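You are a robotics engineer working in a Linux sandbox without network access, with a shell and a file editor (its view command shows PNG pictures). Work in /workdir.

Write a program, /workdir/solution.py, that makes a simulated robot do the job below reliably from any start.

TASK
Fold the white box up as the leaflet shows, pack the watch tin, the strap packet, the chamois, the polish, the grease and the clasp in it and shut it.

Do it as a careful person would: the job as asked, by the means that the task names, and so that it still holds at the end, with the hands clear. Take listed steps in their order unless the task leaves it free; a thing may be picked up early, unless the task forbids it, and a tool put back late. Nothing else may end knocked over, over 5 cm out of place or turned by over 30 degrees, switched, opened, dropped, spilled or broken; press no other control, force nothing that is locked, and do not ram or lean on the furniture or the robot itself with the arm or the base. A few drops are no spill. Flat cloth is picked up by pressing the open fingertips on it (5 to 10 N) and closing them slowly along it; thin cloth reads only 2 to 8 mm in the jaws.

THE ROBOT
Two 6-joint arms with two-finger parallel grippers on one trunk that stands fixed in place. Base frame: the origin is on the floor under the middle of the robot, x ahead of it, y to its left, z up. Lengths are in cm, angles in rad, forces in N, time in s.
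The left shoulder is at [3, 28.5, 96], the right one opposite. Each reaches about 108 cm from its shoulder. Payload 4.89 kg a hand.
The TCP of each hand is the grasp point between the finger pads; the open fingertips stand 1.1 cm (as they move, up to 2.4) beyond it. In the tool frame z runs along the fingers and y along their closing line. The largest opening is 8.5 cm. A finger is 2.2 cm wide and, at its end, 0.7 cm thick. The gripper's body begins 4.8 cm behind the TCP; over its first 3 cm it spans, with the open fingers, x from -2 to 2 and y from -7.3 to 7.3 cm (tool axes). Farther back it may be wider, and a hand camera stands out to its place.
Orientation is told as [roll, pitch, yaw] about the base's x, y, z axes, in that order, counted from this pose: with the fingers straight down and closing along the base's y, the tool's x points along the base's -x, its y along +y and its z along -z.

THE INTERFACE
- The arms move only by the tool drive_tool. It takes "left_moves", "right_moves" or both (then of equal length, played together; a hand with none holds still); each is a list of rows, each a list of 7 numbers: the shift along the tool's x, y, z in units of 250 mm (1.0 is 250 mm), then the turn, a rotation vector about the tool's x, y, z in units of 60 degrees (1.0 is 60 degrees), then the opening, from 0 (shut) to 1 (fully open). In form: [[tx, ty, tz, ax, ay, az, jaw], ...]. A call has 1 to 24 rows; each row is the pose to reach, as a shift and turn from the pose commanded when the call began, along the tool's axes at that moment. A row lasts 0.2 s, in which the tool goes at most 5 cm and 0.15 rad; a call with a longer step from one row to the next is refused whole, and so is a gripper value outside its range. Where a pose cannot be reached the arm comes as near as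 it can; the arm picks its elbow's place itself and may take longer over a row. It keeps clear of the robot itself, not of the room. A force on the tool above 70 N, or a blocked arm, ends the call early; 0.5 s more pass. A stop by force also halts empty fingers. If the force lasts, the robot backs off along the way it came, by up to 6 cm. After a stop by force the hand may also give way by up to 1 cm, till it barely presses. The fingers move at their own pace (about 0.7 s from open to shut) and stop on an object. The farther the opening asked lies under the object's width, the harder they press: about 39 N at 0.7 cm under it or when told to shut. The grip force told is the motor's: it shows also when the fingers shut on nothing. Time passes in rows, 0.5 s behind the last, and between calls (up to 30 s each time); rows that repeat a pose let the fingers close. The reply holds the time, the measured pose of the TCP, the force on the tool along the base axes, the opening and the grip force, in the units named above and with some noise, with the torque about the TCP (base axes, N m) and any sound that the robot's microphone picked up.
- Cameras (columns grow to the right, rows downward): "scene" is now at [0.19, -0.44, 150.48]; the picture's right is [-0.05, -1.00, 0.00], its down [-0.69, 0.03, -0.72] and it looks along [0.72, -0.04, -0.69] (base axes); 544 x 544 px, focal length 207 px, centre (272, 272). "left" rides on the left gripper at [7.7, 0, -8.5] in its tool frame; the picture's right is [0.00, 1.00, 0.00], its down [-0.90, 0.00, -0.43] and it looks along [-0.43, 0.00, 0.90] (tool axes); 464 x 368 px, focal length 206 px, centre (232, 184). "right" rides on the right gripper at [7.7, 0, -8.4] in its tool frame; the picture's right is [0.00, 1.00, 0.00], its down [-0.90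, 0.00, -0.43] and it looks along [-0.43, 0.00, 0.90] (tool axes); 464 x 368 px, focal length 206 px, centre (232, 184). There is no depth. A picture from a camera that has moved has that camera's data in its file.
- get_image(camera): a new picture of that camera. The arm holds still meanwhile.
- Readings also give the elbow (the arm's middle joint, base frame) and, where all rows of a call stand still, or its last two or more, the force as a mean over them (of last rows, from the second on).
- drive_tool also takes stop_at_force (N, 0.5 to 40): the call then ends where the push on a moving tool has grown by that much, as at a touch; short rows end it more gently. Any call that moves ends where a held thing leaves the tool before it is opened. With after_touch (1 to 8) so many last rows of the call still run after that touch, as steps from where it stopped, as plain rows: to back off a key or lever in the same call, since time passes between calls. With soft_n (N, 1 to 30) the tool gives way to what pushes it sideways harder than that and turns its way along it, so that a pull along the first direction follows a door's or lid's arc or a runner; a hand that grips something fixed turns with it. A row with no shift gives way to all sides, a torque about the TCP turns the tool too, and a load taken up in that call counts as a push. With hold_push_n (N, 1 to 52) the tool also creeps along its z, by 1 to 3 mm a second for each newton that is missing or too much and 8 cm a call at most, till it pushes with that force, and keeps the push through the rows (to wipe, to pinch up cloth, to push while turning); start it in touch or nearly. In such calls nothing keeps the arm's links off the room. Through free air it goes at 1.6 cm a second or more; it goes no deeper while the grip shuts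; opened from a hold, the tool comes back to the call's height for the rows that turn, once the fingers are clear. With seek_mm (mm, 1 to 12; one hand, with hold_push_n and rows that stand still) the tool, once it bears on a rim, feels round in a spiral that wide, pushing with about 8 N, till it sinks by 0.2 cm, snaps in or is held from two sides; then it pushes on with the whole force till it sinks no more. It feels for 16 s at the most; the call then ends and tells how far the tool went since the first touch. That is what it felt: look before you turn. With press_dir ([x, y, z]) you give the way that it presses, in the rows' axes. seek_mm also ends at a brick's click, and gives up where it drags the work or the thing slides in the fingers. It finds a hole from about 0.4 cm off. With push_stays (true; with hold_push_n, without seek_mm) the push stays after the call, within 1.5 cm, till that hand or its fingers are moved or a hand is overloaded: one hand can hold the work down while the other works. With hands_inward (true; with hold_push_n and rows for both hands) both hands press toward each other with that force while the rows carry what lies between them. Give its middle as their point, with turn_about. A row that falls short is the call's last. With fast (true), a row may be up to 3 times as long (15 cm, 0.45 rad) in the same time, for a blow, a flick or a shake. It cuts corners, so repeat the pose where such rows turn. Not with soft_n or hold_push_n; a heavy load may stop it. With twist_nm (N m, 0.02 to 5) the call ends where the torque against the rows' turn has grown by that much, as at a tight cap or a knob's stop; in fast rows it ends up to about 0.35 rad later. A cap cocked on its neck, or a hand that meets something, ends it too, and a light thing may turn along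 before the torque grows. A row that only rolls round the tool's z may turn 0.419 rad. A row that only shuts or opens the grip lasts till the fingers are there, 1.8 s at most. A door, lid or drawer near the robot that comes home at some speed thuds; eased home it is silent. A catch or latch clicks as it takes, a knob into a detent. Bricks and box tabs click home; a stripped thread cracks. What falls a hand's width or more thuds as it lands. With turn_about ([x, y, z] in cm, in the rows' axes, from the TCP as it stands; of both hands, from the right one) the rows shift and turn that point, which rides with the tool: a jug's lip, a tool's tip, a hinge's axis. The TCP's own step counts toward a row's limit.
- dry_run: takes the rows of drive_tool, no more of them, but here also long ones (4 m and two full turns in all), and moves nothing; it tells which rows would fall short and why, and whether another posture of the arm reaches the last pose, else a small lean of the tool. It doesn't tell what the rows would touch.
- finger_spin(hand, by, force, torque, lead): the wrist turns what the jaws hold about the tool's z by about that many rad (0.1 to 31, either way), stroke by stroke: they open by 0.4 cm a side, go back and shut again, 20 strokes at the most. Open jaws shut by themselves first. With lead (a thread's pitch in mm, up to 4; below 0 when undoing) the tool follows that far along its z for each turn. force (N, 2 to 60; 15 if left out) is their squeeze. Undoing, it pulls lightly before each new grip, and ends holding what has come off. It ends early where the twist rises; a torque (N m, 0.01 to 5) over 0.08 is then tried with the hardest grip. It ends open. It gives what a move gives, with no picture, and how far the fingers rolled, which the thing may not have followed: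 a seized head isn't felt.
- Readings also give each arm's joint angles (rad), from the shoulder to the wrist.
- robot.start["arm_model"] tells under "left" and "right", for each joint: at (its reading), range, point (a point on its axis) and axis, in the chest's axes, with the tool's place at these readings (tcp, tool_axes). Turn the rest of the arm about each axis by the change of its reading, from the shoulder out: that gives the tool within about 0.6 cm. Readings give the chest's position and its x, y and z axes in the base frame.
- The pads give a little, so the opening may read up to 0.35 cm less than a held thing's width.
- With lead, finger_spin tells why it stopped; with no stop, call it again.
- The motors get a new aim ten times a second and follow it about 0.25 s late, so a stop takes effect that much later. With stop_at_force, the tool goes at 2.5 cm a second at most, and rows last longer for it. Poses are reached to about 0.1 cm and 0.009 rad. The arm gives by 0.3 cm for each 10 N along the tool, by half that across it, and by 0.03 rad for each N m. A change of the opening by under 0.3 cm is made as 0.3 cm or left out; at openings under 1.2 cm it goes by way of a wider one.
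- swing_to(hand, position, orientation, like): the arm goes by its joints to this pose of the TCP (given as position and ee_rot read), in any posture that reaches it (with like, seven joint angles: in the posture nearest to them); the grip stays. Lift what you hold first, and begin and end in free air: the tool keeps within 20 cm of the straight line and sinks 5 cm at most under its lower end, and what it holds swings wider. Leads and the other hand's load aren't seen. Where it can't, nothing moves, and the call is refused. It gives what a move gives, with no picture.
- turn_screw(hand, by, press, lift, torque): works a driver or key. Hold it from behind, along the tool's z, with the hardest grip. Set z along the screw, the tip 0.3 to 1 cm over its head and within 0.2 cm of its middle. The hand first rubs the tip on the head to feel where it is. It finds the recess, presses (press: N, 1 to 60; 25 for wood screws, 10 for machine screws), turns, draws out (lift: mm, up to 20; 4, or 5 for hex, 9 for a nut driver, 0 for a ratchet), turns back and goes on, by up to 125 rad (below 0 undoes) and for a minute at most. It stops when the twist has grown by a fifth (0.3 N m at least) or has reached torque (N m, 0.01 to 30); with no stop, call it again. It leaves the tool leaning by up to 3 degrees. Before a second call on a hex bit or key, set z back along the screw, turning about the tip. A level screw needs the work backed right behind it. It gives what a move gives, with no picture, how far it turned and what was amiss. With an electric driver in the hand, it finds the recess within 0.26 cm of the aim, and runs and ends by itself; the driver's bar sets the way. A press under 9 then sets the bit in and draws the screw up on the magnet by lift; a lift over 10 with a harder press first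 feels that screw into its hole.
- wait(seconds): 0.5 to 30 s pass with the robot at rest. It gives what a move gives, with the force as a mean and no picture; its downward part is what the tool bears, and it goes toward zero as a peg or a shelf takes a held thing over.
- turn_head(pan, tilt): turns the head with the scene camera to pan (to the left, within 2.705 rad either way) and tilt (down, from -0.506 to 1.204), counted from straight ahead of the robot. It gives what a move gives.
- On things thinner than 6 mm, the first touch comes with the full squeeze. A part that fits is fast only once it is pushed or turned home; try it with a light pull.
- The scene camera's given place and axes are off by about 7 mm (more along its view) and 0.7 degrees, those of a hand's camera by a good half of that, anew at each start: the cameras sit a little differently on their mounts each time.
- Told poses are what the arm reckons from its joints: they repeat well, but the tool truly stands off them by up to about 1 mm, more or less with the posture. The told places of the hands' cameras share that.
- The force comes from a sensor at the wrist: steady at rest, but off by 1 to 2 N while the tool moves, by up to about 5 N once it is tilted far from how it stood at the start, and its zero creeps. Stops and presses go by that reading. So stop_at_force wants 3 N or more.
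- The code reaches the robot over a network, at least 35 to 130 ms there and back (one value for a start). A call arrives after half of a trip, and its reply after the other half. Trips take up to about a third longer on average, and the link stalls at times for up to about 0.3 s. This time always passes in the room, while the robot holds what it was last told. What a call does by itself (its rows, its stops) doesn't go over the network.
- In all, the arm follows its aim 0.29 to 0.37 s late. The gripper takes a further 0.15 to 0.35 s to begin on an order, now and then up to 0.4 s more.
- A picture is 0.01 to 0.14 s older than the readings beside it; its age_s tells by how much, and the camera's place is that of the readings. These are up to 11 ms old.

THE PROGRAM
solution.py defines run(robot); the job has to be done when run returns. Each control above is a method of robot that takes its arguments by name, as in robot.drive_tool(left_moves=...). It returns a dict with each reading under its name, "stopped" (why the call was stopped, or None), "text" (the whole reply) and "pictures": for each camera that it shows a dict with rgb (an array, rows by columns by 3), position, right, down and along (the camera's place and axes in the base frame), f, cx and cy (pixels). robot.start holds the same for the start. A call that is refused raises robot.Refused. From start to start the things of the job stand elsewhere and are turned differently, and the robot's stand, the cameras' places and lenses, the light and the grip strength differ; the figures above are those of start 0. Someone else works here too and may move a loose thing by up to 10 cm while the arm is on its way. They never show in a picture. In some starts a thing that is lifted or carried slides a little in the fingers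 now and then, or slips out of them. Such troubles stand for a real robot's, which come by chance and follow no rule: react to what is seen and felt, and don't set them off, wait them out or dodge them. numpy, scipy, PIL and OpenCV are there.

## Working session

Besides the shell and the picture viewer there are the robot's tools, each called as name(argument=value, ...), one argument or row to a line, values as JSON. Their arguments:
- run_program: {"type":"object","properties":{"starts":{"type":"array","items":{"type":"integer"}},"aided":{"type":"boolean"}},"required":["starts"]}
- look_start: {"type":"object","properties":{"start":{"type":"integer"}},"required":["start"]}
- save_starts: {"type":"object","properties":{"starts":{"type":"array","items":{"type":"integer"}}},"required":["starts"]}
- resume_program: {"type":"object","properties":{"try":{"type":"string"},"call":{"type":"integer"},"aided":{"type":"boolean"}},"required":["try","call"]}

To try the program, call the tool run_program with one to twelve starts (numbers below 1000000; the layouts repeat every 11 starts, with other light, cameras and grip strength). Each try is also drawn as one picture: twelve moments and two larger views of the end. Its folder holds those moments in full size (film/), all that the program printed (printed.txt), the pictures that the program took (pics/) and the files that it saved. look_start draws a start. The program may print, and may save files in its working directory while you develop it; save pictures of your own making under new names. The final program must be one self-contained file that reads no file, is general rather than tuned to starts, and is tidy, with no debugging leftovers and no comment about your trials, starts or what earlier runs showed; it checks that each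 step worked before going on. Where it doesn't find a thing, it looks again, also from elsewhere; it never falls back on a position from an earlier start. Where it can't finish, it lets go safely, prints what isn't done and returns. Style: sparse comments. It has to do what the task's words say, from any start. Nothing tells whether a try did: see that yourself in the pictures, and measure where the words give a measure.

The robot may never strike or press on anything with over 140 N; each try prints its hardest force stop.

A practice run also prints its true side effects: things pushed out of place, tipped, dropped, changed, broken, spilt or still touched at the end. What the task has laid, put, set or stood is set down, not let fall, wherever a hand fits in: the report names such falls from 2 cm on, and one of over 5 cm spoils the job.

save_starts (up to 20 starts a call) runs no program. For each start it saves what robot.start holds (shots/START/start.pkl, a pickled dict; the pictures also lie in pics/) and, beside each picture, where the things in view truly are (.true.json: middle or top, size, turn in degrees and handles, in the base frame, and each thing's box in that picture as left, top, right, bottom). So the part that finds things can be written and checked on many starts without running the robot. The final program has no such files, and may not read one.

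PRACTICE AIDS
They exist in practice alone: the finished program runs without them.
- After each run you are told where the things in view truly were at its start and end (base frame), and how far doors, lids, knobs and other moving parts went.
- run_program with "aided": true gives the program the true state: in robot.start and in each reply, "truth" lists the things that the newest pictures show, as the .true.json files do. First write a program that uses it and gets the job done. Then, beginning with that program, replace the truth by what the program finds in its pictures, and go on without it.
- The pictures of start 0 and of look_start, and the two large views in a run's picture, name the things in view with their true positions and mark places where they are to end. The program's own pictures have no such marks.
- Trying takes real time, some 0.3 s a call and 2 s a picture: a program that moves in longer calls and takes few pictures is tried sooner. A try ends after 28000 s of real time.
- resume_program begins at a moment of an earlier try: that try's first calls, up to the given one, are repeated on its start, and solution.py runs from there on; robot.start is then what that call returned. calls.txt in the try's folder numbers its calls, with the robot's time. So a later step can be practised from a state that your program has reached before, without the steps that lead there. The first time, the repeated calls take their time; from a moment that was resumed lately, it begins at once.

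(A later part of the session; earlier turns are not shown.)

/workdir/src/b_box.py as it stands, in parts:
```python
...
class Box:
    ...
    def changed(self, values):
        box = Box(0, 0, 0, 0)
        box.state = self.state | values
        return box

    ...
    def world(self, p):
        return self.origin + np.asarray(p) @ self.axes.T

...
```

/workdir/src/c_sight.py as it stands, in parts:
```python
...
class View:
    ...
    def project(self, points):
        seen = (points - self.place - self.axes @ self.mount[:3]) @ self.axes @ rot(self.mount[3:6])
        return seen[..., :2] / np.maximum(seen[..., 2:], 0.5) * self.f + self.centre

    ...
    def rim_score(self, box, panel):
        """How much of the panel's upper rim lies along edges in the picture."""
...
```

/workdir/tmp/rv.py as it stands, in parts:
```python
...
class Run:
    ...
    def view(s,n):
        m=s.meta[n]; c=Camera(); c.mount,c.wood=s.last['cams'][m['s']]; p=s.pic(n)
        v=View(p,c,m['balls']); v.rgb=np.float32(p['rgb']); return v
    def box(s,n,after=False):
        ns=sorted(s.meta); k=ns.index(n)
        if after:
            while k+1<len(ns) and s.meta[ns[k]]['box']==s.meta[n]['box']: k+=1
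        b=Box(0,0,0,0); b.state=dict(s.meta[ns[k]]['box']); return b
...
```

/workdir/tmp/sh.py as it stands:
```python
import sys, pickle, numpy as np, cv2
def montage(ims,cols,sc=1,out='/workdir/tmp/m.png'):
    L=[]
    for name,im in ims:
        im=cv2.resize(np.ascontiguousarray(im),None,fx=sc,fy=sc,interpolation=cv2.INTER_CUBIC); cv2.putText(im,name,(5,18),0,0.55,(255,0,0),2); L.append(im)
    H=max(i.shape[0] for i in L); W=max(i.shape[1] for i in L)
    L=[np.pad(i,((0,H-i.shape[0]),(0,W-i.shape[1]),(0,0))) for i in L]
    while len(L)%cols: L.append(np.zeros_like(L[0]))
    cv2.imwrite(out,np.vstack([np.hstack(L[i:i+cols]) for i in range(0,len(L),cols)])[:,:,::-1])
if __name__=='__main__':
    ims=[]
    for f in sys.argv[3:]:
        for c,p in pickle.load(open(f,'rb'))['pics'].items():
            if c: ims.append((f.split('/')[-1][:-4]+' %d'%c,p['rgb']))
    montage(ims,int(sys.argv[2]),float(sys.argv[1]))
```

run_program(
  starts=[1,6,9,10],
  aided=true,
)

```text
start 1: the program ran to its end; ended at 837 s after 439 calls; force stops 0; side effects: none; picture: runs/051_start1/film.png
truly, at the start (base frame, cm): white box middle [79.3, -3.1, 74.1], turned -17.0 degrees; watch tin middle [102.9, -35.8, 75.1], turned 122.0 degrees; white box inside top [79.4, -2.9, 74.3], turned -17.0 degrees; strap packet middle [63.5, -35.0, 74.9], turned -87.0 degrees; chamois middle [91.0, 44.4, 74.8], turned -1.0 degrees; polish middle [84.2, -29.7, 74.9], turned -79.0 degrees; grease middle [97.3, 32.4, 74.9], turned -74.0 degrees; clasp middle [81.0, 41.1, 74.8], turned 172.0 degrees; white box left lid wing middle [74.6, 21.2, 74.1], turned to 0.0 degrees (shut 90.0, open 0.0); white box left front ear middle [64.1, -10.2, 74.1], turned to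 -0.0 degrees (shut 90.0, open 0.0); white box inner wall middle [74.5, -18.9, 74.1], turned to -0.0 degrees (shut 90.0, open 0.0); white box left back ear middle [70.5, 11.1, 74.1], turned to 0.0 degrees (shut 90.0, open 0.0); white box wall top middle [75.3, -16.3, 74.1], turned to -0.0 degrees (shut 90.0, open 0.0); white box front wall middle [76.1, -13.7, 74.1], turned to -0.0 degrees (shut 90.0, open 0.0); white box lid middle [85.6, 17.6, 74.1], turned to 0.0 degrees (shut 90.0, open 0.0); white box lid flap middle [88.5, 27.3, 74.1], turned to 0.0 degrees (shut 90.0, open 0.0)
truly, at the end (base frame, cm): white box left lid wing middle [70.7, 10.0, 76.9], turned to 93.1 degrees (shut 90.0, open 0.0); white box right lid wing middle [70.3, -9.2, 76.9], turned to 91.7 degrees (shut 90.0, open 0.0); white box right side middle [69.8, -9.7, 76.6], turned to 89.8 degrees (shut 90.0, open 0.0); white box left side middle [70.3, 10.5, 76.6], turned to 91.5 degrees (shut 90.0, open 0.0); white box lid middle [70.8, 0.4, 78.8], turned to 93.8 degrees (shut 90.0, open 0.0); white box back wall middle [78.8, 0.3, 76.6], turned to 87.5 degrees (shut 90.0, open 0.0); white box wall top middle [61.7, 0.6, 78.9], turned to 94.8 degrees (shut 90.0, open 0.0); white box inner wall middle [62.1, 0.6, 76.5], turned to 84.4 degrees (shut 90.0, open 0.0); white box front wall middle [61.4, 0.6, 76.6], turned to 89.4 degrees (shut 90.0, open 0.0)
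truly, parts that move: white box left lid wing turns from 90 (shut) to 0 (open) degrees: 0 at the start, 0 to 172 on the way, 93.1 at the end; white box left front ear turns from 90 (shut) to 0 (open) degrees: -0 at the start, -51 to 157.6 on the way, 89.6 at the end; white box inner wall turns from 90 (shut) to 0 (open) degrees: -0 at the start, -0 to 111 on the way, 84.4 at the end; white box left back ear turns from 90 (shut) to 0 (open) degrees: 0 at the start, -51 to 168.3 on the way, 89.5 at the end; white box wall top turns from 90 (shut) to 0 (open) degrees: -0 at the start, -0 to 94.8 on the way, 94.8 at the end; white box front wall turns from 90 (shut) to 0 (open) degrees: -0 at the start, -0 to 90.6 on the way, 89.4 at the end; white box lid turns from 90 (shut) to 0 (open) degrees: 0 at the start, -1.3 to 93.8 on the way, 93.8 at the end; white box lid flap turns from 90 (shut) to 0 (open) degrees: 0 at the start, 0 to 117.6 on the way, 85.8 at the end
Trying to fold in the left ears: the ear stands at 8 degrees.
Trying to fold in the left ears: the ear stands at 8 degrees.
Trying to fold in the left ears: the ear stands at 7 degrees.
Trying to pack the strap packet: stopped in row 11 (right hand): the held thing left the tool; the commanded pose is now the measured one.
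The box is folded, packed and shut.

start 6: the program ran to its end; ended at 739 s after 393 calls; force stops 0; side effects: none; picture: runs/051_start6/film.png
truly, at the start (base frame, cm): white box middle [79.2, -5.7, 74.1], turned -6.0 degrees; watch tin middle [74.2, -40.2, 75.1], turned -82.0 degrees; white box inside top [79.2, -5.5, 74.3], turned -6.0 degrees; strap packet middle [96.9, -36.1, 74.9], turned -95.0 degrees; chamois middle [81.0, 47.2, 74.8], turned 127.0 degrees; polish middle [73.4, -31.4, 74.9], turned 178.0 degrees; grease middle [87.7, 30.2, 74.9], turned 180.0 degrees; clasp middle [69.9, 29.9, 74.8], turned -81.0 degrees; white box left front ear middle [65.5, -15.5, 74.1], turned to -0.0 degrees (shut 90.0, open 0.0); white box inner wall middle [77.4, -22.1, 74.1], turned to -0.0 degrees (shut 90.0, open 0.0); white box wall top middle [77.7, -19.4, 74.1], turned to -0.0 degrees (shut 90.0, open 0.0); white box front wall middle [78.0, -16.7, 74.1], turned to -0.0 degrees (shut 90.0, open 0.0); white box left side middle [66.7, -4.3, 74.1], turned to 0.0 degrees (shut 90.0, open 0.0); white box left lid wing middle [70.0, 17.4, 74.1], turned to 0.0 degrees (shut 90.0, open 0.0); white box left back ear middle [67.9, 6.7, 74.1], turned to 0.0 degrees (shut 90.0, open 0.0); white box lid middle [81.5, 15.8, 74.1], turned to 0.0 degrees (shut 90.0, open 0.0)
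truly, at the end (base frame, cm): white box right lid wing middle [70.2, -9.2, 77.0], turned to 93.5 degrees (shut 90.0, open 0.0); white box left lid wing middle [70.2, 10.0, 77.0], turned to 92.8 degrees (shut 90.0, open 0.0); white box right side middle [69.8, -9.8, 76.6], turned to 89.8 degrees (shut 90.0, open 0.0); white box left side middle [69.8, 10.4, 76.6], turned to 91.5 degrees (shut 90.0, open 0.0); white box lid middle [70.5, 0.4, 78.8], turned to 93.4 degrees (shut 90.0, open 0.0); white box back wall middle [78.6, 0.4, 76.6], turned to 87.4 degrees (shut 90.0, open 0.0); white box wall top middle [61.5, 0.4, 78.9], turned to 94.3 degrees (shut 90.0, open 0.0); white box lid flap middle [62.3, 0.4, 76.7], turned to 86.2 degrees (shut 90.0, open 0.0); white box inner wall middle [61.8, 0.4, 76.5], turned to 84.8 degrees (shut 90.0, open 0.0); white box front wall middle [61.1, 0.4, 76.6], turned to 89.4 degrees (shut 90.0, open 0.0); leaflet middle [108.9, 1.9, 87.3], turned -87.0 degrees
truly, parts that move: white box left front ear turns from 90 (shut) to 0 (open) degrees: -0 at the start, -45.1 to 155.7 on the way, 89.6 at the end; white box inner wall turns from 90 (shut) to 0 (open) degrees: -0 at the start, -0 to 110.6 on the way, 84.8 at the end; white box wall top turns from 90 (shut) to 0 (open) degrees: -0 at the start, -0 to 94.3 on the way, 94.3 at the end; white box front wall turns from 90 (shut) to 0 (open) degrees: -0 at the start, -0 to 90.5 on the way, 89.4 at the end; white box left side turns from 90 (shut) to 0 (open) degrees: 0 at the start, 0 to 152.6 on the way, 91.5 at the end; white box left lid wing turns from 90 (shut) to 0 (open) degrees: 0 at the start, -0.2 to 172 on the way, 92.8 at the end; white box left back ear turns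 from 90 (shut) to 0 (open) degrees: 0 at the start, -45 to 168.7 on the way, 89.5 at the end; white box lid turns from 90 (shut) to 0 (open) degrees: 0 at the start, -1.3 to 93.4 on the way, 93.4 at the end
Trying to pack the chamois: stopped in row 9 (left hand): the held thing left the tool; the commanded pose is now the measured one.
The box is folded, packed and shut.

start 9: the program ran to its end; ended at 765 s after 406 calls; force stops 0; side effects: none; picture: runs/051_start9/film.png
truly, at the start (base frame, cm): white box middle [79.4, -11.5, 74.1], turned 161.0 degrees; watch tin middle [93.8, -41.9, 75.1], turned 161.0 degrees; white box inside top [79.4, -11.6, 74.3], turned 161.0 degrees; strap packet middle [78.9, -52.5, 74.9], turned 118.0 degrees; chamois middle [88.3, 31.0, 74.8], turned -20.0 degrees; polish middle [98.1, -49.2, 74.9], turned -106.0 degrees; grease middle [108.5, 15.1, 74.9], turned -146.0 degrees; clasp middle [69.7, 30.8, 74.8], turned -128.0 degrees; ink pad middle [33.5, -96.2, 76.8], turned 180.0 degrees; white box right front ear middle [71.3, 3.3, 74.1], turned to -0.0 degrees (shut 90.0, open 0.0); white box right side middle [67.6, -7.4, 74.1], turned to 0.0 degrees (shut 90.0, open 0.0); rubber stamp middle [22.5, -102.0, 79.9], turned 180.0 degrees; white box right back ear middle [64.0, -17.8, 74.1], turned to 0.0 degrees (shut 90.0, open 0.0); white box wall top middle [84.0, 1.6, 74.1], turned to -0.0 degrees (shut 90.0, open 0.0)
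truly, at the end (base frame, cm): white box left lid wing middle [73.1, 9.6, 76.9], turned to 92.8 degrees (shut 90.0, open 0.0); white box right lid wing middle [73.1, -9.6, 76.9], turned to 92.5 degrees (shut 90.0, open 0.0); white box right side middle [72.7, -10.1, 76.6], turned to 89.7 degrees (shut 90.0, open 0.0); white box left side middle [72.7, 10.1, 76.6], turned to 91.5 degrees (shut 90.0, open 0.0); white box lid middle [73.4, 0.0, 78.8], turned to 93.5 degrees (shut 90.0, open 0.0); white box back wall middle [81.4, 0.0, 76.6], turned to 87.4 degrees (shut 90.0, open 0.0); white box wall top middle [64.3, 0.0, 78.9], turned to 93.6 degrees (shut 90.0, open 0.0); white box inner wall middle [64.7, 0.0, 76.6], turned to 85.5 degrees (shut 90.0, open 0.0); white box front wall middle [64.0, 0.0, 76.6], turned to 89.4 degrees (shut 90.0, open 0.0); leaflet middle [116.1, -16.5, 87.3], turned -93.0 degrees
truly, parts that move: white box right front ear turns from 90 (shut) to 0 (open) degrees: -0 at the start, -46.7 to 155.3 on the way, 89.6 at the end; white box right side turns from 90 (shut) to 0 (open) degrees: 0 at the start, 0 to 153 on the way, 89.7 at the end; white box right back ear turns from 90 (shut) to 0 (open) degrees: 0 at the start, -46.7 to 169.2 on the way, 89.4 at the end; white box wall top turns from 90 (shut) to 0 (open) degrees: -0 at the start, -0 to 93.6 on the way, 93.6 at the end; white box back wall turns from 90 (shut) to 0 (open) degrees: -0 at the start, -0.3 to 90.5 on the way, 87.4 at the end; white box lid turns from 90 (shut) to 0 (open) degrees: -0 at the start, -1.2 to 93.5 on the way, 93.5 at the end; white box right lid wing turns from 90 (shut) to 0 (open) degrees: 0 at the start, -0.2 to 172 on the way, 92.5 at the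 end; white box left back ear turns from 90 (shut) to 0 (open) degrees: 0 at the start, -54.5 to 167.5 on the way, 89.5 at the end
Trying to pack the clasp: stopped in row 14 (left hand): the held thing left the tool; the commanded pose is now the measured one.
The box is folded, packed and shut.

start 10: the program ran to its end; ended at 1054 s after 549 calls; force stops 0; side effects: none; picture: runs/051_start10/film.png
truly, at the start (base frame, cm): white box middle [75.4, -19.4, 74.1], turned -17.0 degrees; watch tin middle [67.9, -44.4, 75.1], turned -146.0 degrees; white box inside top [75.4, -19.2, 74.3], turned -17.0 degrees; strap packet middle [72.5, -56.9, 74.9], turned -100.0 degrees; chamois middle [88.2, 30.7, 74.8], turned -138.0 degrees; polish middle [65.2, -55.4, 74.9], turned -154.0 degrees; grease middle [76.2, 19.5, 74.9], turned -161.0 degrees; clasp middle [64.4, 3.2, 74.8], turned 140.0 degrees; white box left lid wing middle [70.6, 4.9, 74.1], turned to 0.0 degrees (shut 90.0, open 0.0); white box left back ear middle [66.5, -5.3, 74.1], turned to 0.0 degrees (shut 90.0, open 0.0); white box inner wall middle [70.7, -35.2, 74.1], turned to -0.0 degrees (shut 90.0, open 0.0); white box lid middle [81.6, 1.3, 74.1], turned to 0.0 degrees (shut 90.0, open 0.0); white box lid flap middle [84.4, 11.0, 74.1], turned to 0.0 degrees (shut 90.0, open 0.0); white box wall top middle [71.5, -32.7, 74.1], turned to -0.0 degrees (shut 90.0, open 0.0); white box left front ear middle [60.2, -26.6, 74.1], turned to -0.0 degrees (shut 90.0, open 0.0); white box left side middle [63.4, -15.8, 74.1], turned to 0.0 degrees (shut 90.0, open 0.0)
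truly, at the end (base frame, cm): white box left lid wing middle [70.5, 9.7, 77.0], turned to 93.0 degrees (shut 90.0, open 0.0); white box right lid wing middle [70.2, -9.6, 77.0], turned to 92.2 degrees (shut 90.0, open 0.0); white box right side middle [69.7, -10.1, 76.6], turned to 89.3 degrees (shut 90.0, open 0.0); white box left side middle [70.1, 10.1, 76.6], turned to 91.5 degrees (shut 90.0, open 0.0); white box lid middle [70.6, 0.1, 78.9], turned to 93.1 degrees (shut 90.0, open 0.0); white box back wall middle [78.7, -0.1, 76.6], turned to 87.4 degrees (shut 90.0, open 0.0); white box wall top middle [61.6, 0.2, 79.0], turned to 90.3 degrees (shut 90.0, open 0.0); white box lid flap middle [62.4, 0.2, 76.8], turned to 86.6 degrees (shut 90.0, open 0.0); white box inner wall middle [61.9, 0.2, 76.6], turned to 88.9 degrees (shut 90.0, open 0.0); white box front wall middle [61.2, 0.2, 76.6], turned to 89.4 degrees (shut 90.0, open 0.0)
truly, parts that move: white box left lid wing turns from 90 (shut) to 0 (open) degrees: 0 at the start, 0 to 172 on the way, 93 at the end; white box left back ear turns from 90 (shut) to 0 (open) degrees: 0 at the start, -45.1 to 166.8 on the way, 89.5 at the end; white box inner wall turns from 90 (shut) to 0 (open) degrees: -0 at the start, -0 to 110.7 on the way, 88.9 at the end; white box lid turns from 90 (shut) to 0 (open) degrees: 0 at the start, -1.2 to 93.1 on the way, 93.1 at the end; white box lid flap turns from 90 (shut) to 0 (open) degrees: 0 at the start, -0.4 to 118.3 on the way, 86.6 at the end; white box wall top turns from 90 (shut) to 0 (open) degrees: -0 at the start, -0 to 90.3 on the way, 90.3 at the end; white box left front ear turns from 90 (shut) to 0 (open) degrees: -0 at the start, -45.2 to 156.1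 on the way, 89.6 at the end; white box left side turns from 90 (shut) to 0 (open) degrees: 0 at the start, 0 to 152.2 on the way, 91.5 at the end
Trying to set the watch tin aside: stopped in row 7 (right hand): the held thing left the tool; the commanded pose is now the measured one.
Trying to set the clasp aside: the jaws missed the clasp.
Trying to fold in the left ears: the ear stands at 9 degrees.
Trying to fold in the left ears: the ear stands at 9 degrees.
Trying to fold in the left ears: the ear stands at 7 degrees.
Trying to pack the watch tin: stopped in row 21 (right hand): the held thing left the tool; the commanded pose is now the measured one.
Trying to pack the strap packet: stopped in row 5 (right hand): the held thing left the tool; the commanded pose is now the measured one.
Trying to pack the strap packet: stopped in row 9 (right hand): the held thing left the tool; the commanded pose is now the measured one.
Trying to pack the polish: stopped in row 13 (right hand): the held thing left the tool; the commanded pose is now the measured one.
The box is folded, packed and shut.
```

```bash
cd /workdir; sed -n '/left ears/,$p' runs/051_start1/log.txt | grep -v "touch\|grip" | cut -c1-170
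```

```text
== fold in the left ears call 101 t 209.2 cpu 18
 look 104 over_tray q 0.87 62.8 0.0 269.6 err [-0.    0.02  0.01] -0.1 
 look 110 over_tray q 0.87 63.0 0.1 269.7 SL=80 err [-0.11  0.17  0.01] -0.0 
 look 117 over_tray q 0.88 63.0 0.1 269.9 SL=75 ELb=87 ELf=8 err [-0.14  0.14  0.01] -0.1 ELf=8/86
FAILED the ear stands at 8 degrees ['tuck_ears:1401', 'expect:1231']
== fold in the left ears call 123 t 254.9 cpu 19
 look 126 over_tray q 0.84 63.0 0.0 269.9 err [-0.04  0.06  0.01] -0.1 ELf=8/86
 look 132 over_tray q 0.88 63.0 0.1 269.9 SL=75 err [-0.1   0.14  0.01] -0.1 ELf=8/86
 look 137 over_tray q 0.88 63.1 0.1 270.0 SL=75 ELb=90 ELf=8 err [-0.12  0.18  0.01] 0.0 ELf=8/90
FAILED the ear stands at 8 degrees ['tuck_ears:1401', 'expect:1231']
== fold in the left ears call 143 t 292.4 cpu 20
 look 146 over_tray q 0.85 63.0 0.0 270.0 err [-0.01  0.15  0.01] -0.0 ELf=8/90
 look 152 over_tray q 0.88 63.1 0.1 270.0 SL=75 err [-0.12  0.08  0.01] 0.0 ELf=8/90
 look 157 over_tray q 0.88 63.2 0.1 270.2 SL=76 ELb=90 ELf=7 err [-0.13  0.16  0.01] 0.2 ELf=7/91
FAILED the ear stands at 7 degrees ['tuck_ears:1401', 'expect:1231']
== fold in the left ears call 163 t 329.6 cpu 20
 look 166 over_tray q 0.83 63.1 -0.0 270.1 err [0.01 0.08 0.01] 0.1 ELf=7/91
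 look 172 over_tray q 0.89 63.1 0.1 270.2 SL=75 err [-0.13  0.14  0.01] 0.2 ELf=7/91
 look 177 over_tray q 0.90 63.2 0.1 270.3 SL=74 ELb=90 ELf=90 err [-0.05  0.11  0.01] -0.0 
== roll the front wall over and lock it call 178 t 358.1 cpu 21
 look 181 over_tray q 0.86 63.1 -0.0 270.3 err [0.03 0.06 0.01] 0.0 
 look 190 over_tray q 0.76 63.2 -0.0 270.4 err [0.04 0.01 0.01] 0.1 SL=88/92
  stopped 197 stopped in row 8 (right hand): the held thing left the tool; the commanded 
  stopped 199 stopped in row 6 (right hand): the held thing left the tool; the commanded 
  stopped 200 stopped in row 1 (right hand): the held thing left the tool; the commanded 
  stopped 201 stopped in row 1 (right hand): the held thing left the tool; the commanded 
  stopped 202 stopped in row 1 (right hand): the held thing left the tool; the commanded 
  stopped 204 stopped in row 3 (right hand): the held thing left the tool; the commanded 
   heard: click, click
  stopped 222 stopped in row 4 (left hand): the held thing left the tool; the commanded p
 look 226 over_tray q 0.80 63.3 0.2 270.7 err [0.01 0.02 0.01] -0.1 ERf=84/90
== raise the back wall and the lid call 226 t 460.0 cpu 21
 look 229 over_tray q 0.77 63.3 0.2 270.7 err [0.05 0.04 0.01] -0.0 ERf=84/90
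 look 248 beside_box q 0.74 70.0 0.1 269.9 lid=31 back=42 err [-0.    0.03  0.01] -0.1 
== bend the flap call 248 t 505.7 cpu 23
 look 251 beside_box q 0.77 70.0 0.1 269.9 lid=32 back=42 err [-0.03  0.01  0.01] -0.1 
 look 261 beside_box q 0.63 70.0 0.1 270.0 lid=32 flap=57 back=41 err [-0.02  0.05  0.01] -0.0 
== fold in the wings call 261 t 536.8 cpu 26
 look 264 beside_box q 0.66 70.0 0.1 269.9 lid=32 back=41 err [-0.03  0.05  0.01] -0.1 
  stopped 275 stopped in row 10 (right hand): the held thing left the tool; the commanded
 look 285 beside_box q 0.62 70.1 0.5 268.6 lid=33 WL=91 WR=93 back=41 err [-0.02  0.02  0.01] -0.4 
== pack the watch tin call 285 t 606.5 cpu 30
 look 288 beside_box q 0.63 70.1 0.5 268.5 err [-0.05  0.    0.01] -0.5 
   watch tin 290 score 1.13 [102.85 -35.85  74.01] [-0.05 -0.05] 0 
   convey right tilt 20 jaw 8.0 turn 89 to [68.07 -4.8  76.9 ] 6
 look 296 beside_box q 0.47 70.1 0.2 268.7 err [0.35 0.03 0.01] -0.2 top=87/95 inner=92/84 back=37/41 ERf=84/90
   watch tin 302 score 0.47 [68.31 -4.4  74.31] [0.11 0.3 ] 0 off 0.45
 look 305 beside_box q 0.60 70.1 0.5 268.6 err [-0.04  0.03  0.01] -0.4 
== pack the strap packet call 305 t 635.2 cpu 31
 look 308 beside_box q 0.59 70.1 0.5 268.6 err [-0.02  0.02  0.01] -0.4 
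   strap packet 310 score 0.89 [ 63.5  -34.9   74.01] [0.  0.1] 0 
   convey right tilt 0 jaw 5.4 turn -4 to [69.2   4.05 77.  ] 6
  stopped 314 stopped in row 11 (right hand): the held thing left the tool; the commanded
FAILED stopped in row 11 (right hand): the held thing left the tool; the commanded pose is now the measured one ['pack:1465', 'convey:1558', 'convey:1323', 'go:244', 'mov
== pack the strap packet call 320 t 658.8 cpu 32
 look 323 beside_box q 0.61 70.1 0.5 268.5 err [-0.05  0.02  0.01] -0.5 
   strap packet 325 score 0.90 [ 68.78 -20.08  74.01] [0.18 0.12] 2 
   strap packet 327 score 0.97 [ 68.78 -20.18  74.01] [0.18 0.02] 2 
   convey right tilt 0 jaw 5.4 turn -2 to [69.22  4.07 77.  ] 6
 look 333 beside_box q 0.55 70.1 0.2 268.7 err [0.3  0.02 0.01] -0.2 top=87/95 inner=92/84 back=36/41 ERf=84/90
   strap packet 339 score 0.97 [69.3   3.52 74.31] [ 0.1  -0.18] -1 off 0.37
 look 342 beside_box q 0.60 70.1 0.5 268.5 err [-0.04  0.02  0.01] -0.5 
== pack the chamois call 342 t 689.7 cpu 34
 look 345 beside_box q 0.59 70.1 0.5 268.6 err [-0.04  0.02  0.01] -0.4 
   chamois 347 score 1.31 [91.   44.5  74.01] [0.  0.1] 1 
   convey left tilt 0 jaw 6.2 turn -1 to [74.32  4.64 76.93] 6
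 look 353 beside_box q 0.65 70.1 0.6 268.9 err [-0.11 -0.02  0.01] -0.0 top=87/95 inner=92/84
   chamois 359 score 1.25 [74.46  4.84 74.31] [0.16 0.14] 2 off 0.28
 look 362 beside_box q 0.59 70.1 0.6 268.6 err [-0.06  0.01  0.01] -0.4 
== pack the polish call 362 t 716.3 cpu 36
 look 365 beside_box q 0.58 70.1 0.6 268.6 err [-0.07  0.03  0.01] -0.4 
   polish 367 score 0.87 [ 84.2  -29.75  74.01] [ 0.   -0.05] 0 
   convey right tilt 0 jaw 6.4 turn -1 to [73.41 -4.32 76.9 ] 6
 look 373 beside_box q 0.48 70.1 0.2 268.7 err [0.34 0.02 0.01] -0.2 top=87/95 inner=92/84 back=31/41 lid=48/33 ERf=84/90
   polish 379 score 0.84 [73.51 -4.62 74.31] [ 0.21 -0.12] 0 off 0.14
 look 382 beside_box q 0.58 70.1 0.5 268.6 err [-0.03  0.02  0.01] -0.4 
== pack the grease call 382 t 741.1 cpu 37
 look 385 beside_box q 0.58 70.1 0.6 268.6 err [-0.06  0.01  0.01] -0.4 
   grease 387 score 0.63 [97.3  32.5  74.01] [0.  0.1] 0 
   convey left tilt 10 jaw 6.0 turn -1 to [65.15  4.48 77.1 ] 6
 look 393 beside_box q 0.67 70.1 0.6 268.9 err [-0.12 -0.03  0.01] -0.0 top=87/95 inner=92/84 ERf=84/90
   grease 399 score 0.70 [65.54  4.61 74.31] [0.34 0.11] 0 off 0.22
 look 402 beside_box q 0.58 70.1 0.5 268.5 err [-0.03  0.01  0.01] -0.5 
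== pack the clasp call 402 t 766.9 cpu 38
 look 405 beside_box q 0.58 70.1 0.5 268.6 err [-0.03  0.02  0.01] -0.4 
   clasp 407 score 0.98 [81.1  41.25 74.01] [0.1  0.15] -1 
   convey left tilt 0 jaw 5.2 turn -82 to [73.82  0.24 77.01] 6
 look 413 beside_box q 0.72 70.1 0.6 268.9 err [-0.07 -0.02  0.01] -0.0 top=87/95 inner=92/84
   clasp 419 score 1.00 [73.77  0.2  74.31] [-0.03 -0.1 ] 2 off 0.14
 look 422 beside_box q 0.58 70.1 0.6 268.6 err [-0.06  0.01  0.01] -0.4 
== shut the lid call 422 t 795.3 cpu 39
 look 425 beside_box q 0.59 70.1 0.5 268.6 lid=34 back=40 err [-0.03  0.02  0.01] -0.4 
 look 439 beside_box q 0.80 70.1 0.6 268.7 lid=94 back=88 err [-0.1   0.1   0.01] -0.3 ERf=84/90
end 439 836.6 cpu 43
```

```bash
cd /workdir; cat runs/051_start10/log.txt | grep -v "touch\| look.*beside" | cut -c1-150 | sed -n '1,200p' | grep -v "^ look.*err \[[^]]*\] *-\?0.[0-3] *$"
```

```text
== find the blank and the things call 0 t 0.0 cpu 0
 q 0.98 x=75.30 y=-19.48 z=74.21 yaw=343.45 [ 59.75 -70.25] [123.5  45.5] err [-0.07 -0.11  0.21] 0.1  [-0.31  0.27 -0.09  0.01  0.49  0.26 -0.34] [-0
   watch tin 31 score 1.13 [ 67.75 -44.5   74.21] [-0.15 -0.1 ] 0 
   strap packet 31 score 0.68 [ 72.5  -56.5   74.21] [0.  0.4] -2 
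   chamois 31 score 1.02 [88.   30.5  74.21] [-0.2 -0.2] 0 
   polish 31 score 0.59 [ 65.   -55.    74.21] [-0.2  0.4] 0 
   grease 31 score 0.55 [76.   19.5  74.21] [-0.2  0. ] 0 
   clasp 31 score 0.83 [64.25  3.25 74.21] [-0.15  0.05] -2 
== fold up the first side call 31 t 46.5 cpu 13
== set the watch tin aside call 34 t 59.8 cpu 14
   watch tin 36 score 1.23 [ 67.85 -44.4   74.21] [-0.05  0.  ] 0 
   convey right tilt 0 jaw 8.0 turn -2 to [ 81.5  -47.5   76.55] 4
    grip 5.28 2.8
  stopped 40 stopped in row 7 (right hand): the held thing left the tool; the commanded 
    grip 5.13 0.0
FAILED stopped in row 7 (right hand): the held thing left the tool; the commanded pose is now the measured one ['park:1290', 'convey:1558', 'convey:13
== set the watch tin aside call 46 t 82.9 cpu 14
   watch tin 48 score 1.25 [ 73.58 -45.43  74.21] [-0.02 -0.13] 0 
   watch tin 50 score 1.27 [ 73.48 -45.33  74.21] [-0.12 -0.03] 0 
   convey right tilt 0 jaw 8.0 turn -1 to [ 81.5  -47.5   76.55] 4
    grip 5.36 3.6
    grip 5.36 3.7
    grip 5.36 3.7
   watch tin 58 score 1.24 [ 81.4  -47.5   74.21] [-0.1  0. ] 0 
== set the grease aside call 59 t 107.2 cpu 15
   grease 61 score 0.68 [76.   19.3  74.21] [-0.2 -0.2] 0 
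   convey left tilt 0 jaw 6.0 turn 4 to [76.   24.   76.85] 4
    grip 3.34 4.2
    grip 3.34 4.0
    grip 3.34 4.0
   grease 69 score 0.66 [76.   23.7  74.21] [-0.2 -0.2] 0 
== set the clasp aside call 70 t 129.4 cpu 15
   clasp 72 score 0.90 [64.45  3.05 74.21] [ 0.05 -0.15] 1 
   convey left tilt 0 jaw 5.2 turn 17 to [65.5  24.5  76.92] 4
    grip 2.32 0.0
FAILED the jaws missed the clasp ['park:1290', 'convey:1558', 'convey:1319', 'take:1101']
== set the clasp aside call 80 t 146.4 cpu 16
   clasp 82 score 0.84 [63.65 10.15 74.21] [-0.05 -0.35] -2 
   clasp 84 score 0.89 [63.65 10.25 74.21] [-0.05 -0.25] -2 
   convey left tilt 0 jaw 5.2 turn 12 to [65.5  24.5  76.92] 4
    grip 2.58 4.8
    grip 2.58 4.4
    grip 2.58 4.4
   clasp 92 score 0.93 [65.3  24.4  74.21] [-0.1 -0.2] 0 
== fold up the second side call 122 t 233.7 cpu 19
== fold in the right ears call 147 t 290.6 cpu 19
 look 163 over_tray q 0.81 62.8 -0.1 269.6 SR=73 ERb=87 ERf=87 err [ 0.05 -0.22  0.21] 0.4 
== fold in the left ears call 164 t 329.5 cpu 20
 look 167 over_tray q 0.81 62.7 -0.1 269.6 err [ 0.12 -0.25  0.21] 0.4 
 look 180 over_tray q 0.88 63.0 -0.1 269.7 SL=75 ELb=87 ELf=9 err [ 0.15 -0.07  0.21] -0.1 ELf=9/86
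FAILED the ear stands at 9 degrees ['tuck_ears:1401', 'expect:1231']
== fold in the left ears call 186 t 376.7 cpu 21
 look 189 over_tray q 0.82 62.9 -0.2 269.8 err [ 0.16 -0.22  0.21] 0.1 ELf=9/86
 look 195 over_tray q 0.88 63.0 -0.1 269.7 SL=75 err [ 0.14 -0.1   0.21] -0.3 ELf=9/86
 look 200 over_tray q 0.88 63.1 -0.2 269.8 SL=75 ELb=87 ELf=9 err [ 0.15 -0.01  0.21] -0.2 ELf=9/89
FAILED the ear stands at 9 degrees ['tuck_ears:1401', 'expect:1231']
== fold in the left ears call 206 t 414.5 cpu 21
 look 209 over_tray q 0.83 62.9 -0.1 270.0 err [ 0.15 -0.15  0.21] -0.0 ELf=9/89
 look 215 over_tray q 0.88 63.1 -0.1 269.9 SL=75 err [ 0.12 -0.1   0.21] -0.1 ELf=9/89
 look 220 over_tray q 0.86 63.2 -0.2 270.0 SL=77 ELb=87 ELf=7 err [ 0.17 -0.05  0.21] 0.0 ELf=7/90
FAILED the ear stands at 7 degrees ['tuck_ears:1401', 'expect:1231']
== fold in the left ears call 226 t 453.3 cpu 21
 look 229 over_tray q 0.80 63.0 -0.2 270.2 err [ 0.05 -0.19  0.21] 0.2 ELf=7/90
 look 235 over_tray q 0.88 63.2 -0.2 270.1 SL=77 err [ 0.07 -0.03  0.21] 0.1 ELf=7/90
== roll the front wall over and lock it call 241 t 481.5 cpu 22
 look 244 over_tray q 0.87 63.2 -0.1 270.4 err [ 0.05 -0.12  0.21] 0.4 
 look 253 over_tray q 0.72 63.2 -0.2 270.3 err [ 0.06 -0.19  0.21] 0.3 SL=88/92
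  stopped 261 stopped in row 6 (right hand): the held thing left the tool; the commanded 
  stopped 262 stopped in row 1 (right hand): the held thing left the tool; the commanded 
  stopped 263 stopped in row 1 (right hand): the held thing left the tool; the commanded 
   heard: click, click
  stopped 282 stopped in row 4 (left hand): the held thing left the tool; the commanded p
== raise the back wall and the lid call 286 t 582.6 cpu 23
== bend the flap call 308 t 629.2 cpu 25
== fold in the wings call 321 t 660.6 cpu 28
== pack the watch tin call 344 t 731.3 cpu 32
   watch tin 349 score 1.25 [ 81.4  -47.5   74.21] [-0.1  0. ] 0 
   convey right tilt 0 jaw 8.0 turn 89 to [67.84 -5.01 76.85] 6
    grip 5.36 4.7
  stopped 353 stopped in row 21 (right hand): the held thing left the tool; the commanded
    grip 5.09 0.0
FAILED stopped in row 21 (right hand): the held thing left the tool; the commanded pose is now the measured one ['pack:1465', 'convey:1558', 'convey:1
== pack the watch tin call 359 t 762.6 cpu 32
   watch tin 364 score 1.26 [ 68.4  -14.03  74.21] [0.   0.17] 0 
   watch tin 366 score 1.19 [ 68.4  -14.13  74.21] [0.   0.07] 0 
   convey right tilt 0 jaw 8.0 turn -1 to [67.83 -4.98 76.85] 6
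    grip 5.36 5.0
    grip 5.36 5.6
    grip 5.36 5.6
   watch tin 378 score 0.72 [67.71 -5.14 74.51] [-0.09 -0.04] 0 off 0.14
== pack the strap packet call 381 t 792.7 cpu 33
   strap packet 386 score 0.86 [ 72.5  -56.9   74.21] [0. 0.] -2 
   convey right tilt 0 jaw 5.4 turn 11 to [68.89  3.47 77.2 ] 6
    grip 2.77 4.0
  stopped 390 stopped in row 5 (right hand): the held thing left the tool; the commanded 
    grip 2.51 0.0
FAILED stopped in row 5 (right hand): the held thing left the tool; the commanded pose is now the measured one ['pack:1465', 'convey:1558', 'convey:13
== pack the strap packet call 396 t 815.9 cpu 34
   strap packet 401 score 0.82 [ 72.31 -56.57  74.21] [-0.19  0.23] 0 
   strap packet 403 score 0.89 [ 72.41 -56.67  74.21] [-0.09  0.13] 0 
   convey right tilt 0 jaw 5.4 turn 11 to [68.89  3.48 77.2 ] 6
    grip 2.81 4.5
  stopped 407 stopped in row 9 (right hand): the held thing left the tool; the commanded 
    grip 2.51 0.0
FAILED stopped in row 9 (right hand): the held thing left the tool; the commanded pose is now the measured one ['pack:1465', 'convey:1558', 'convey:13
== pack the strap packet call 413 t 843.4 cpu 36
   strap packet 418 score 0.81 [ 70.92 -46.05  74.21] [-0.18  0.15] 0 
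   strap packet 420 score 0.86 [ 71.02 -46.15  74.21] [-0.08  0.05] 0 
   convey right tilt 0 jaw 5.4 turn 8 to [68.9   3.47 77.2 ] 6
    grip 2.81 5.0
    grip 2.77 4.5
    grip 2.77 4.5
   strap packet 432 score 0.91 [68.8   3.36 74.51] [-0.1  -0.04] 1 off 0.26
== pack the chamois call 435 t 875.6 cpu 38
   chamois 440 score 1.29 [88.1  30.4  74.21] [-0.1 -0.3] 0 
   convey left tilt 0 jaw 6.2 turn -43 to [74.    4.07 77.13] 6
    grip 3.61 5.1
    grip 3.61 4.6
    grip 3.61 4.6
   chamois 452 score 1.29 [74.15  4.12 74.51] [ 0.05 -0.08] 1 off 0.24
== pack the polish call 455 t 902.8 cpu 40
   polish 460 score 0.83 [ 65.1  -55.4   74.21] [-0.1  0. ] 0 
   convey right tilt 0 jaw 6.4 turn -1 to [73.14 -4.89 77.11] 6
    grip 3.76 4.6
  stopped 464 stopped in row 13 (right hand): the held thing left the tool; the commanded
    grip 3.53 0.2
FAILED stopped in row 13 (right hand): the held thing left the tool; the commanded pose is now the measured one ['pack:1465', 'convey:1558', 'convey:1
== pack the polish call 470 t 925.1 cpu 41
   polish 475 score 0.76 [ 66.96 -37.01  74.21] [-0.04  0.19] 0 
   polish 477 score 0.81 [ 66.96 -37.21  74.21] [-0.04 -0.01] 0 
   convey right tilt 0 jaw 6.4 turn -1 to [73.14 -4.92 77.11] 6
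    grip 3.72 3.4
    grip 3.72 3.1
    grip 3.72 3.1
   polish 489 score 0.80 [73.33 -5.05 74.51] [ 0.13 -0.05] 0 off 0.22
== pack the grease call 492 t 953.1 cpu 42
   grease 497 score 0.67 [76.   23.7  74.21] [-0.2 -0.2] 0 
   convey left tilt 0 jaw 6.0 turn -1 to [65.1   3.83 77.15] 6
    grip 3.38 4.0
    grip 3.38 3.4
    grip 3.38 3.4
   grease 509 score 0.79 [65.33  3.74 74.51] [ 0.13 -0.26] 0 off 0.32
== pack the clasp call 512 t 982.6 cpu 43
   clasp 517 score 0.94 [65.3  24.4  74.21] [-0.1 -0.2] 0 
   convey left tilt 0 jaw 5.2 turn -58 to [73.53 -0.32 77.22] 6
    grip 2.58 4.6
    grip 2.58 4.5
    grip 2.58 4.5
   clasp 529 score 0.94 [73.5  -0.49 74.51] [-0.1  -0.39] 1 off 0.22
== shut the lid call 532 t 1011.3 cpu 45
end 549 1053.7 cpu 49
```

```bash
cd /workdir; for k in 1 6 9; do echo "--- $k"; grep "convey\|grip\|stopped.*held\|^==.*pack" runs/051_start$k/log.txt | cut -c1-52 | sed 's/stopped in row/row/; s/ *grip//; s/== pack the//; s/call.*//; s/convey//; s/: the.*//; s/jaw.*//' | tr '\n' '|' | sed 's/  */ /g' | fold -w 220; echo; done
```

```text
--- 1
 stopped 197 row 8 (right hand)| stopped 199 row 6 (right hand)| stopped 200 row 1 (right hand)| stopped 201 row 1 (right hand)| stopped 202 row 1 (right hand)| stopped 204 row 3 (right hand)| stopped 222 row 4 (left han
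d)| stopped 275 row 10 (right hand)| watch tin | right tilt 20 | 5.28 17.2| 5.28 17.9| 5.28 17.9| strap packet | right tilt 0 | 2.75 7.9| stopped 314 row 11 (right hand)| 2.53 0.1|FAILED row 11 (right hand)| strap packet
 | right tilt 0 | 2.75 8.0| 2.75 7.7| 2.75 7.7| chamois | left tilt 0 | 3.6 17.3| 3.6 17.5| 3.6 17.5| polish | right tilt 0 | 3.71 16.9| 3.71 17.1| 3.71 17.1| grease | left tilt 10 | 3.36 16.9| 3.36 17.1| 3.36 17.1| clas
p | left tilt 0 | 2.59 17.8| 2.59 17.3| 2.59 17.3|
--- 6
 left tilt 0 | 3.4 17.8| 3.4 17.8| 3.4 17.8| left tilt 0 | 2.6 17.1| 2.6 17.2| 2.6 17.2| stopped 175 row 4 (left hand)| watch tin | right tilt 0 | 5.32 17.5| 5.28 17.4| 5.28 17.4| strap packet | right tilt 10 | 2.8 10.1|
 2.76 10.4| 2.76 10.4| chamois | left tilt 0 | 3.6 16.8| stopped 288 row 9 (left hand)| 3.16 0.0|FAILED row 9 (left hand)| chamois | left tilt 0 | 3.6 17.0| 3.6 17.1| 3.6 17.1| polish | right tilt 0 | 3.77 17.3| 3.77 18.
1| 3.77 18.1| grease | left tilt 0 | 3.4 17.8| 3.4 17.3| 3.4 17.3| clasp | left tilt 0 | 2.6 16.5| 2.6 17.0| 2.6 17.0|
--- 9
 right tilt 0 | 5.36 20.8| 5.36 19.9| 5.36 19.9|== set the strap packet aside | right tilt 0 | 2.76 11.3| 2.76 11.8| 2.76 11.8| left tilt 50 | 3.36 20.5| 3.36 20.1| 3.36 20.1| stopped 169 row 8 (right hand)| stopped 171 
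row 6 (right hand)| stopped 190 row 4 (left hand)| watch tin | right tilt 0 | 5.36 20.6| 5.36 20.6| 5.36 20.6| strap packet | right tilt 0 | 2.76 9.6| 2.76 9.2| 2.76 9.2| chamois | left tilt 0 | 3.64 20.1| 3.64 20.4| 3.6
4 20.4| polish | right tilt 10 | 3.76 19.9| 3.76 20.0| 3.76 20.0| grease | left tilt 0 | 3.36 20.1| 3.36 20.4| 3.36 20.4| clasp | left tilt 0 | 2.64 20.7| stopped 361 row 14 (left hand)| 2.32 0.1|FAILED row 14 (left hand
)| clasp | left tilt 0 | 2.6 19.9| 2.6 20.5| 2.6 20.5|
```

```bash
cd /workdir; cat > tmp/ear.py <<'E'
from rv import *
ims=[]
for run,n,s in (('051_start1/',117,-1),('051_start10',180,-1),('051_start10',163,1),('050',143,-1)):
    r=Run(run); v=r.view(n); b=r.box(n,True)
    c=np.int32(v.project(b.world([s*6,0,2]))); im=v.rgb.astype(np.uint8)[max(0,c[1]-95):c[1]+85,max(0,c[0]-70):c[0]+70]
    ims.append((f'{run} {n}',cv2.resize(im,None,fx=2.5,fy=2.5,interpolation=cv2.INTER_CUBIC)))
    for e in (-1,1): print(run,e,[ (a,round(v.rim_score(b.changed({('ear',s,e):a}),('ear',s,e)),1)) for a in (-30,-15,0,6,9,12,30,60,75,81,84,87,90,93)].__repr__().replace('np.float64',''))
montage(ims,4)
E
cd tmp; python3 ear.py
```

```text
Traceback (most recent call last):
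  File "/workdir/tmp/ear.py", line 4, in <module>
    r=Run(run); v=r.view(n); b=r.box(n,True)
  File "/workdir/tmp/rv.py", line 7, in __init__
    s.dir=glob.glob(f'/workdir/runs/{name}*')[0]; s.meta={m['n']:m for m in pickle.load(open(s.dir+'/meta.pkl','rb'))}
                                                                                        ~~~~^^^^^^^^^^^^^^^^^^^^^^^^
NotADirectoryError: [Errno 20] Not a directory: '/workdir/runs/051_start1/log.txt/meta.pkl'
```

View /workdir/tmp/m.png

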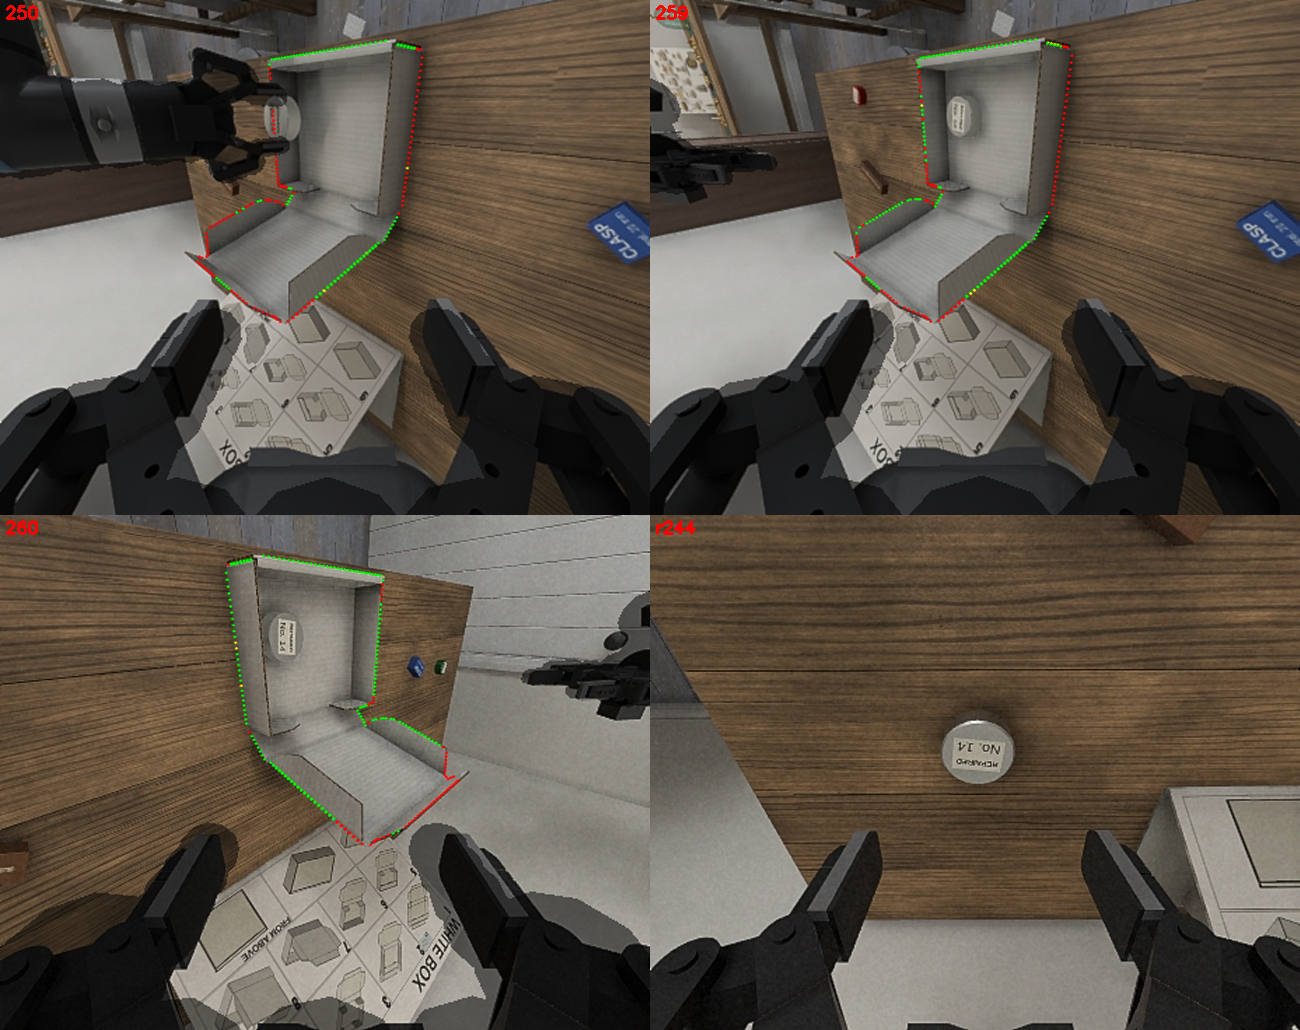

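```bash
cd /workdir/tmp; sed -i "s#s.dir=glob.glob(f'/workdir/runs/{name}\*')\[0\]#s.dir=sorted(glob.glob(f'/workdir/runs/{name}*'))[0]#" rv.py; sed -i "s#051_start1/#051_start1#" ear.py; python3 ear.py
```

```text
051_start1 -1 [(-30, (0.7)), (-15, (0.9)), (0, (1.6)), (6, (4.0)), (9, (7.1)), (12, (6.6)), (30, (0.3)), (60, (0.5)), (75, (2.3)), (81, (6.0)), (84, (8.5)), (87, (8.1)), (90, (6.6)), (93, (6.0))]
051_start1 1 [(-30, (0.6)), (-15, (1.3)), (0, (0.3)), (6, (1.1)), (9, (1.9)), (12, (2.5)), (30, (1.0)), (60, (0.6)), (75, (0.9)), (81, (3.2)), (84, (5.7)), (87, (8.0)), (90, (8.5)), (93, (8.6))]
051_start10 -1 [(-30, (1.2)), (-15, (2.3)), (0, (1.2)), (6, (2.4)), (9, (6.4)), (12, (7.0)), (30, (0.9)), (60, (1.2)), (75, (3.0)), (81, (5.7)), (84, (9.4)), (87, (9.2)), (90, (6.4)), (93, (5.1))]
051_start10 1 [(-30, (0.4)), (-15, (0.9)), (0, (0.3)), (6, (0.9)), (9, (1.7)), (12, (2.1)), (30, (0.6)), (60, (1.1)), (75, (1.9)), (81, (4.1)), (84, (5.9)), (87, (6.9)), (90, (6.9)), (93, (5.5))]
051_start10 -1 [(-30, (1.1)), (-15, (1.8)), (0, (1.2)), (6, (1.5)), (9, (3.5)), (12, (5.7)), (30, (0.7)), (60, (0.4)), (75, (2.2)), (81, (3.9)), (84, (7.6)), (87, (9.6)), (90, (8.8)), (93, (7.8))]
051_start10 1 [(-30, (1.3)), (-15, (1.0)), (0, (1.5)), (6, (1.9)), (9, (2.2)), (12, (2.5)), (30, (1.6)), (60, (1.3)), (75, (3.2)), (81, (5.1)), (84, (7.4)), (87, (7.9)), (90, (7.2)), (93, (5.7))]
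050 -1 [(-30, (0.7)), (-15, (1.3)), (0, (1.6)), (6, (2.2)), (9, (6.2)), (12, (6.8)), (30, (1.0)), (60, (0.7)), (75, (2.3)), (81, (6.5)), (84, (9.2)), (87, (9.3)), (90, (6.9)), (93, (5.9))]
050 1 [(-30, (1.8)), (-15, (1.9)), (0, (1.2)), (6, (1.9)), (9, (2.7)), (12, (3.2)), (30, (1.1)), (60, (2.1)), (75, (3.5)), (81, (6.0)), (84, (8.2)), (87, (9.8)), (90, (10.0)), (93, (9.3))]
```

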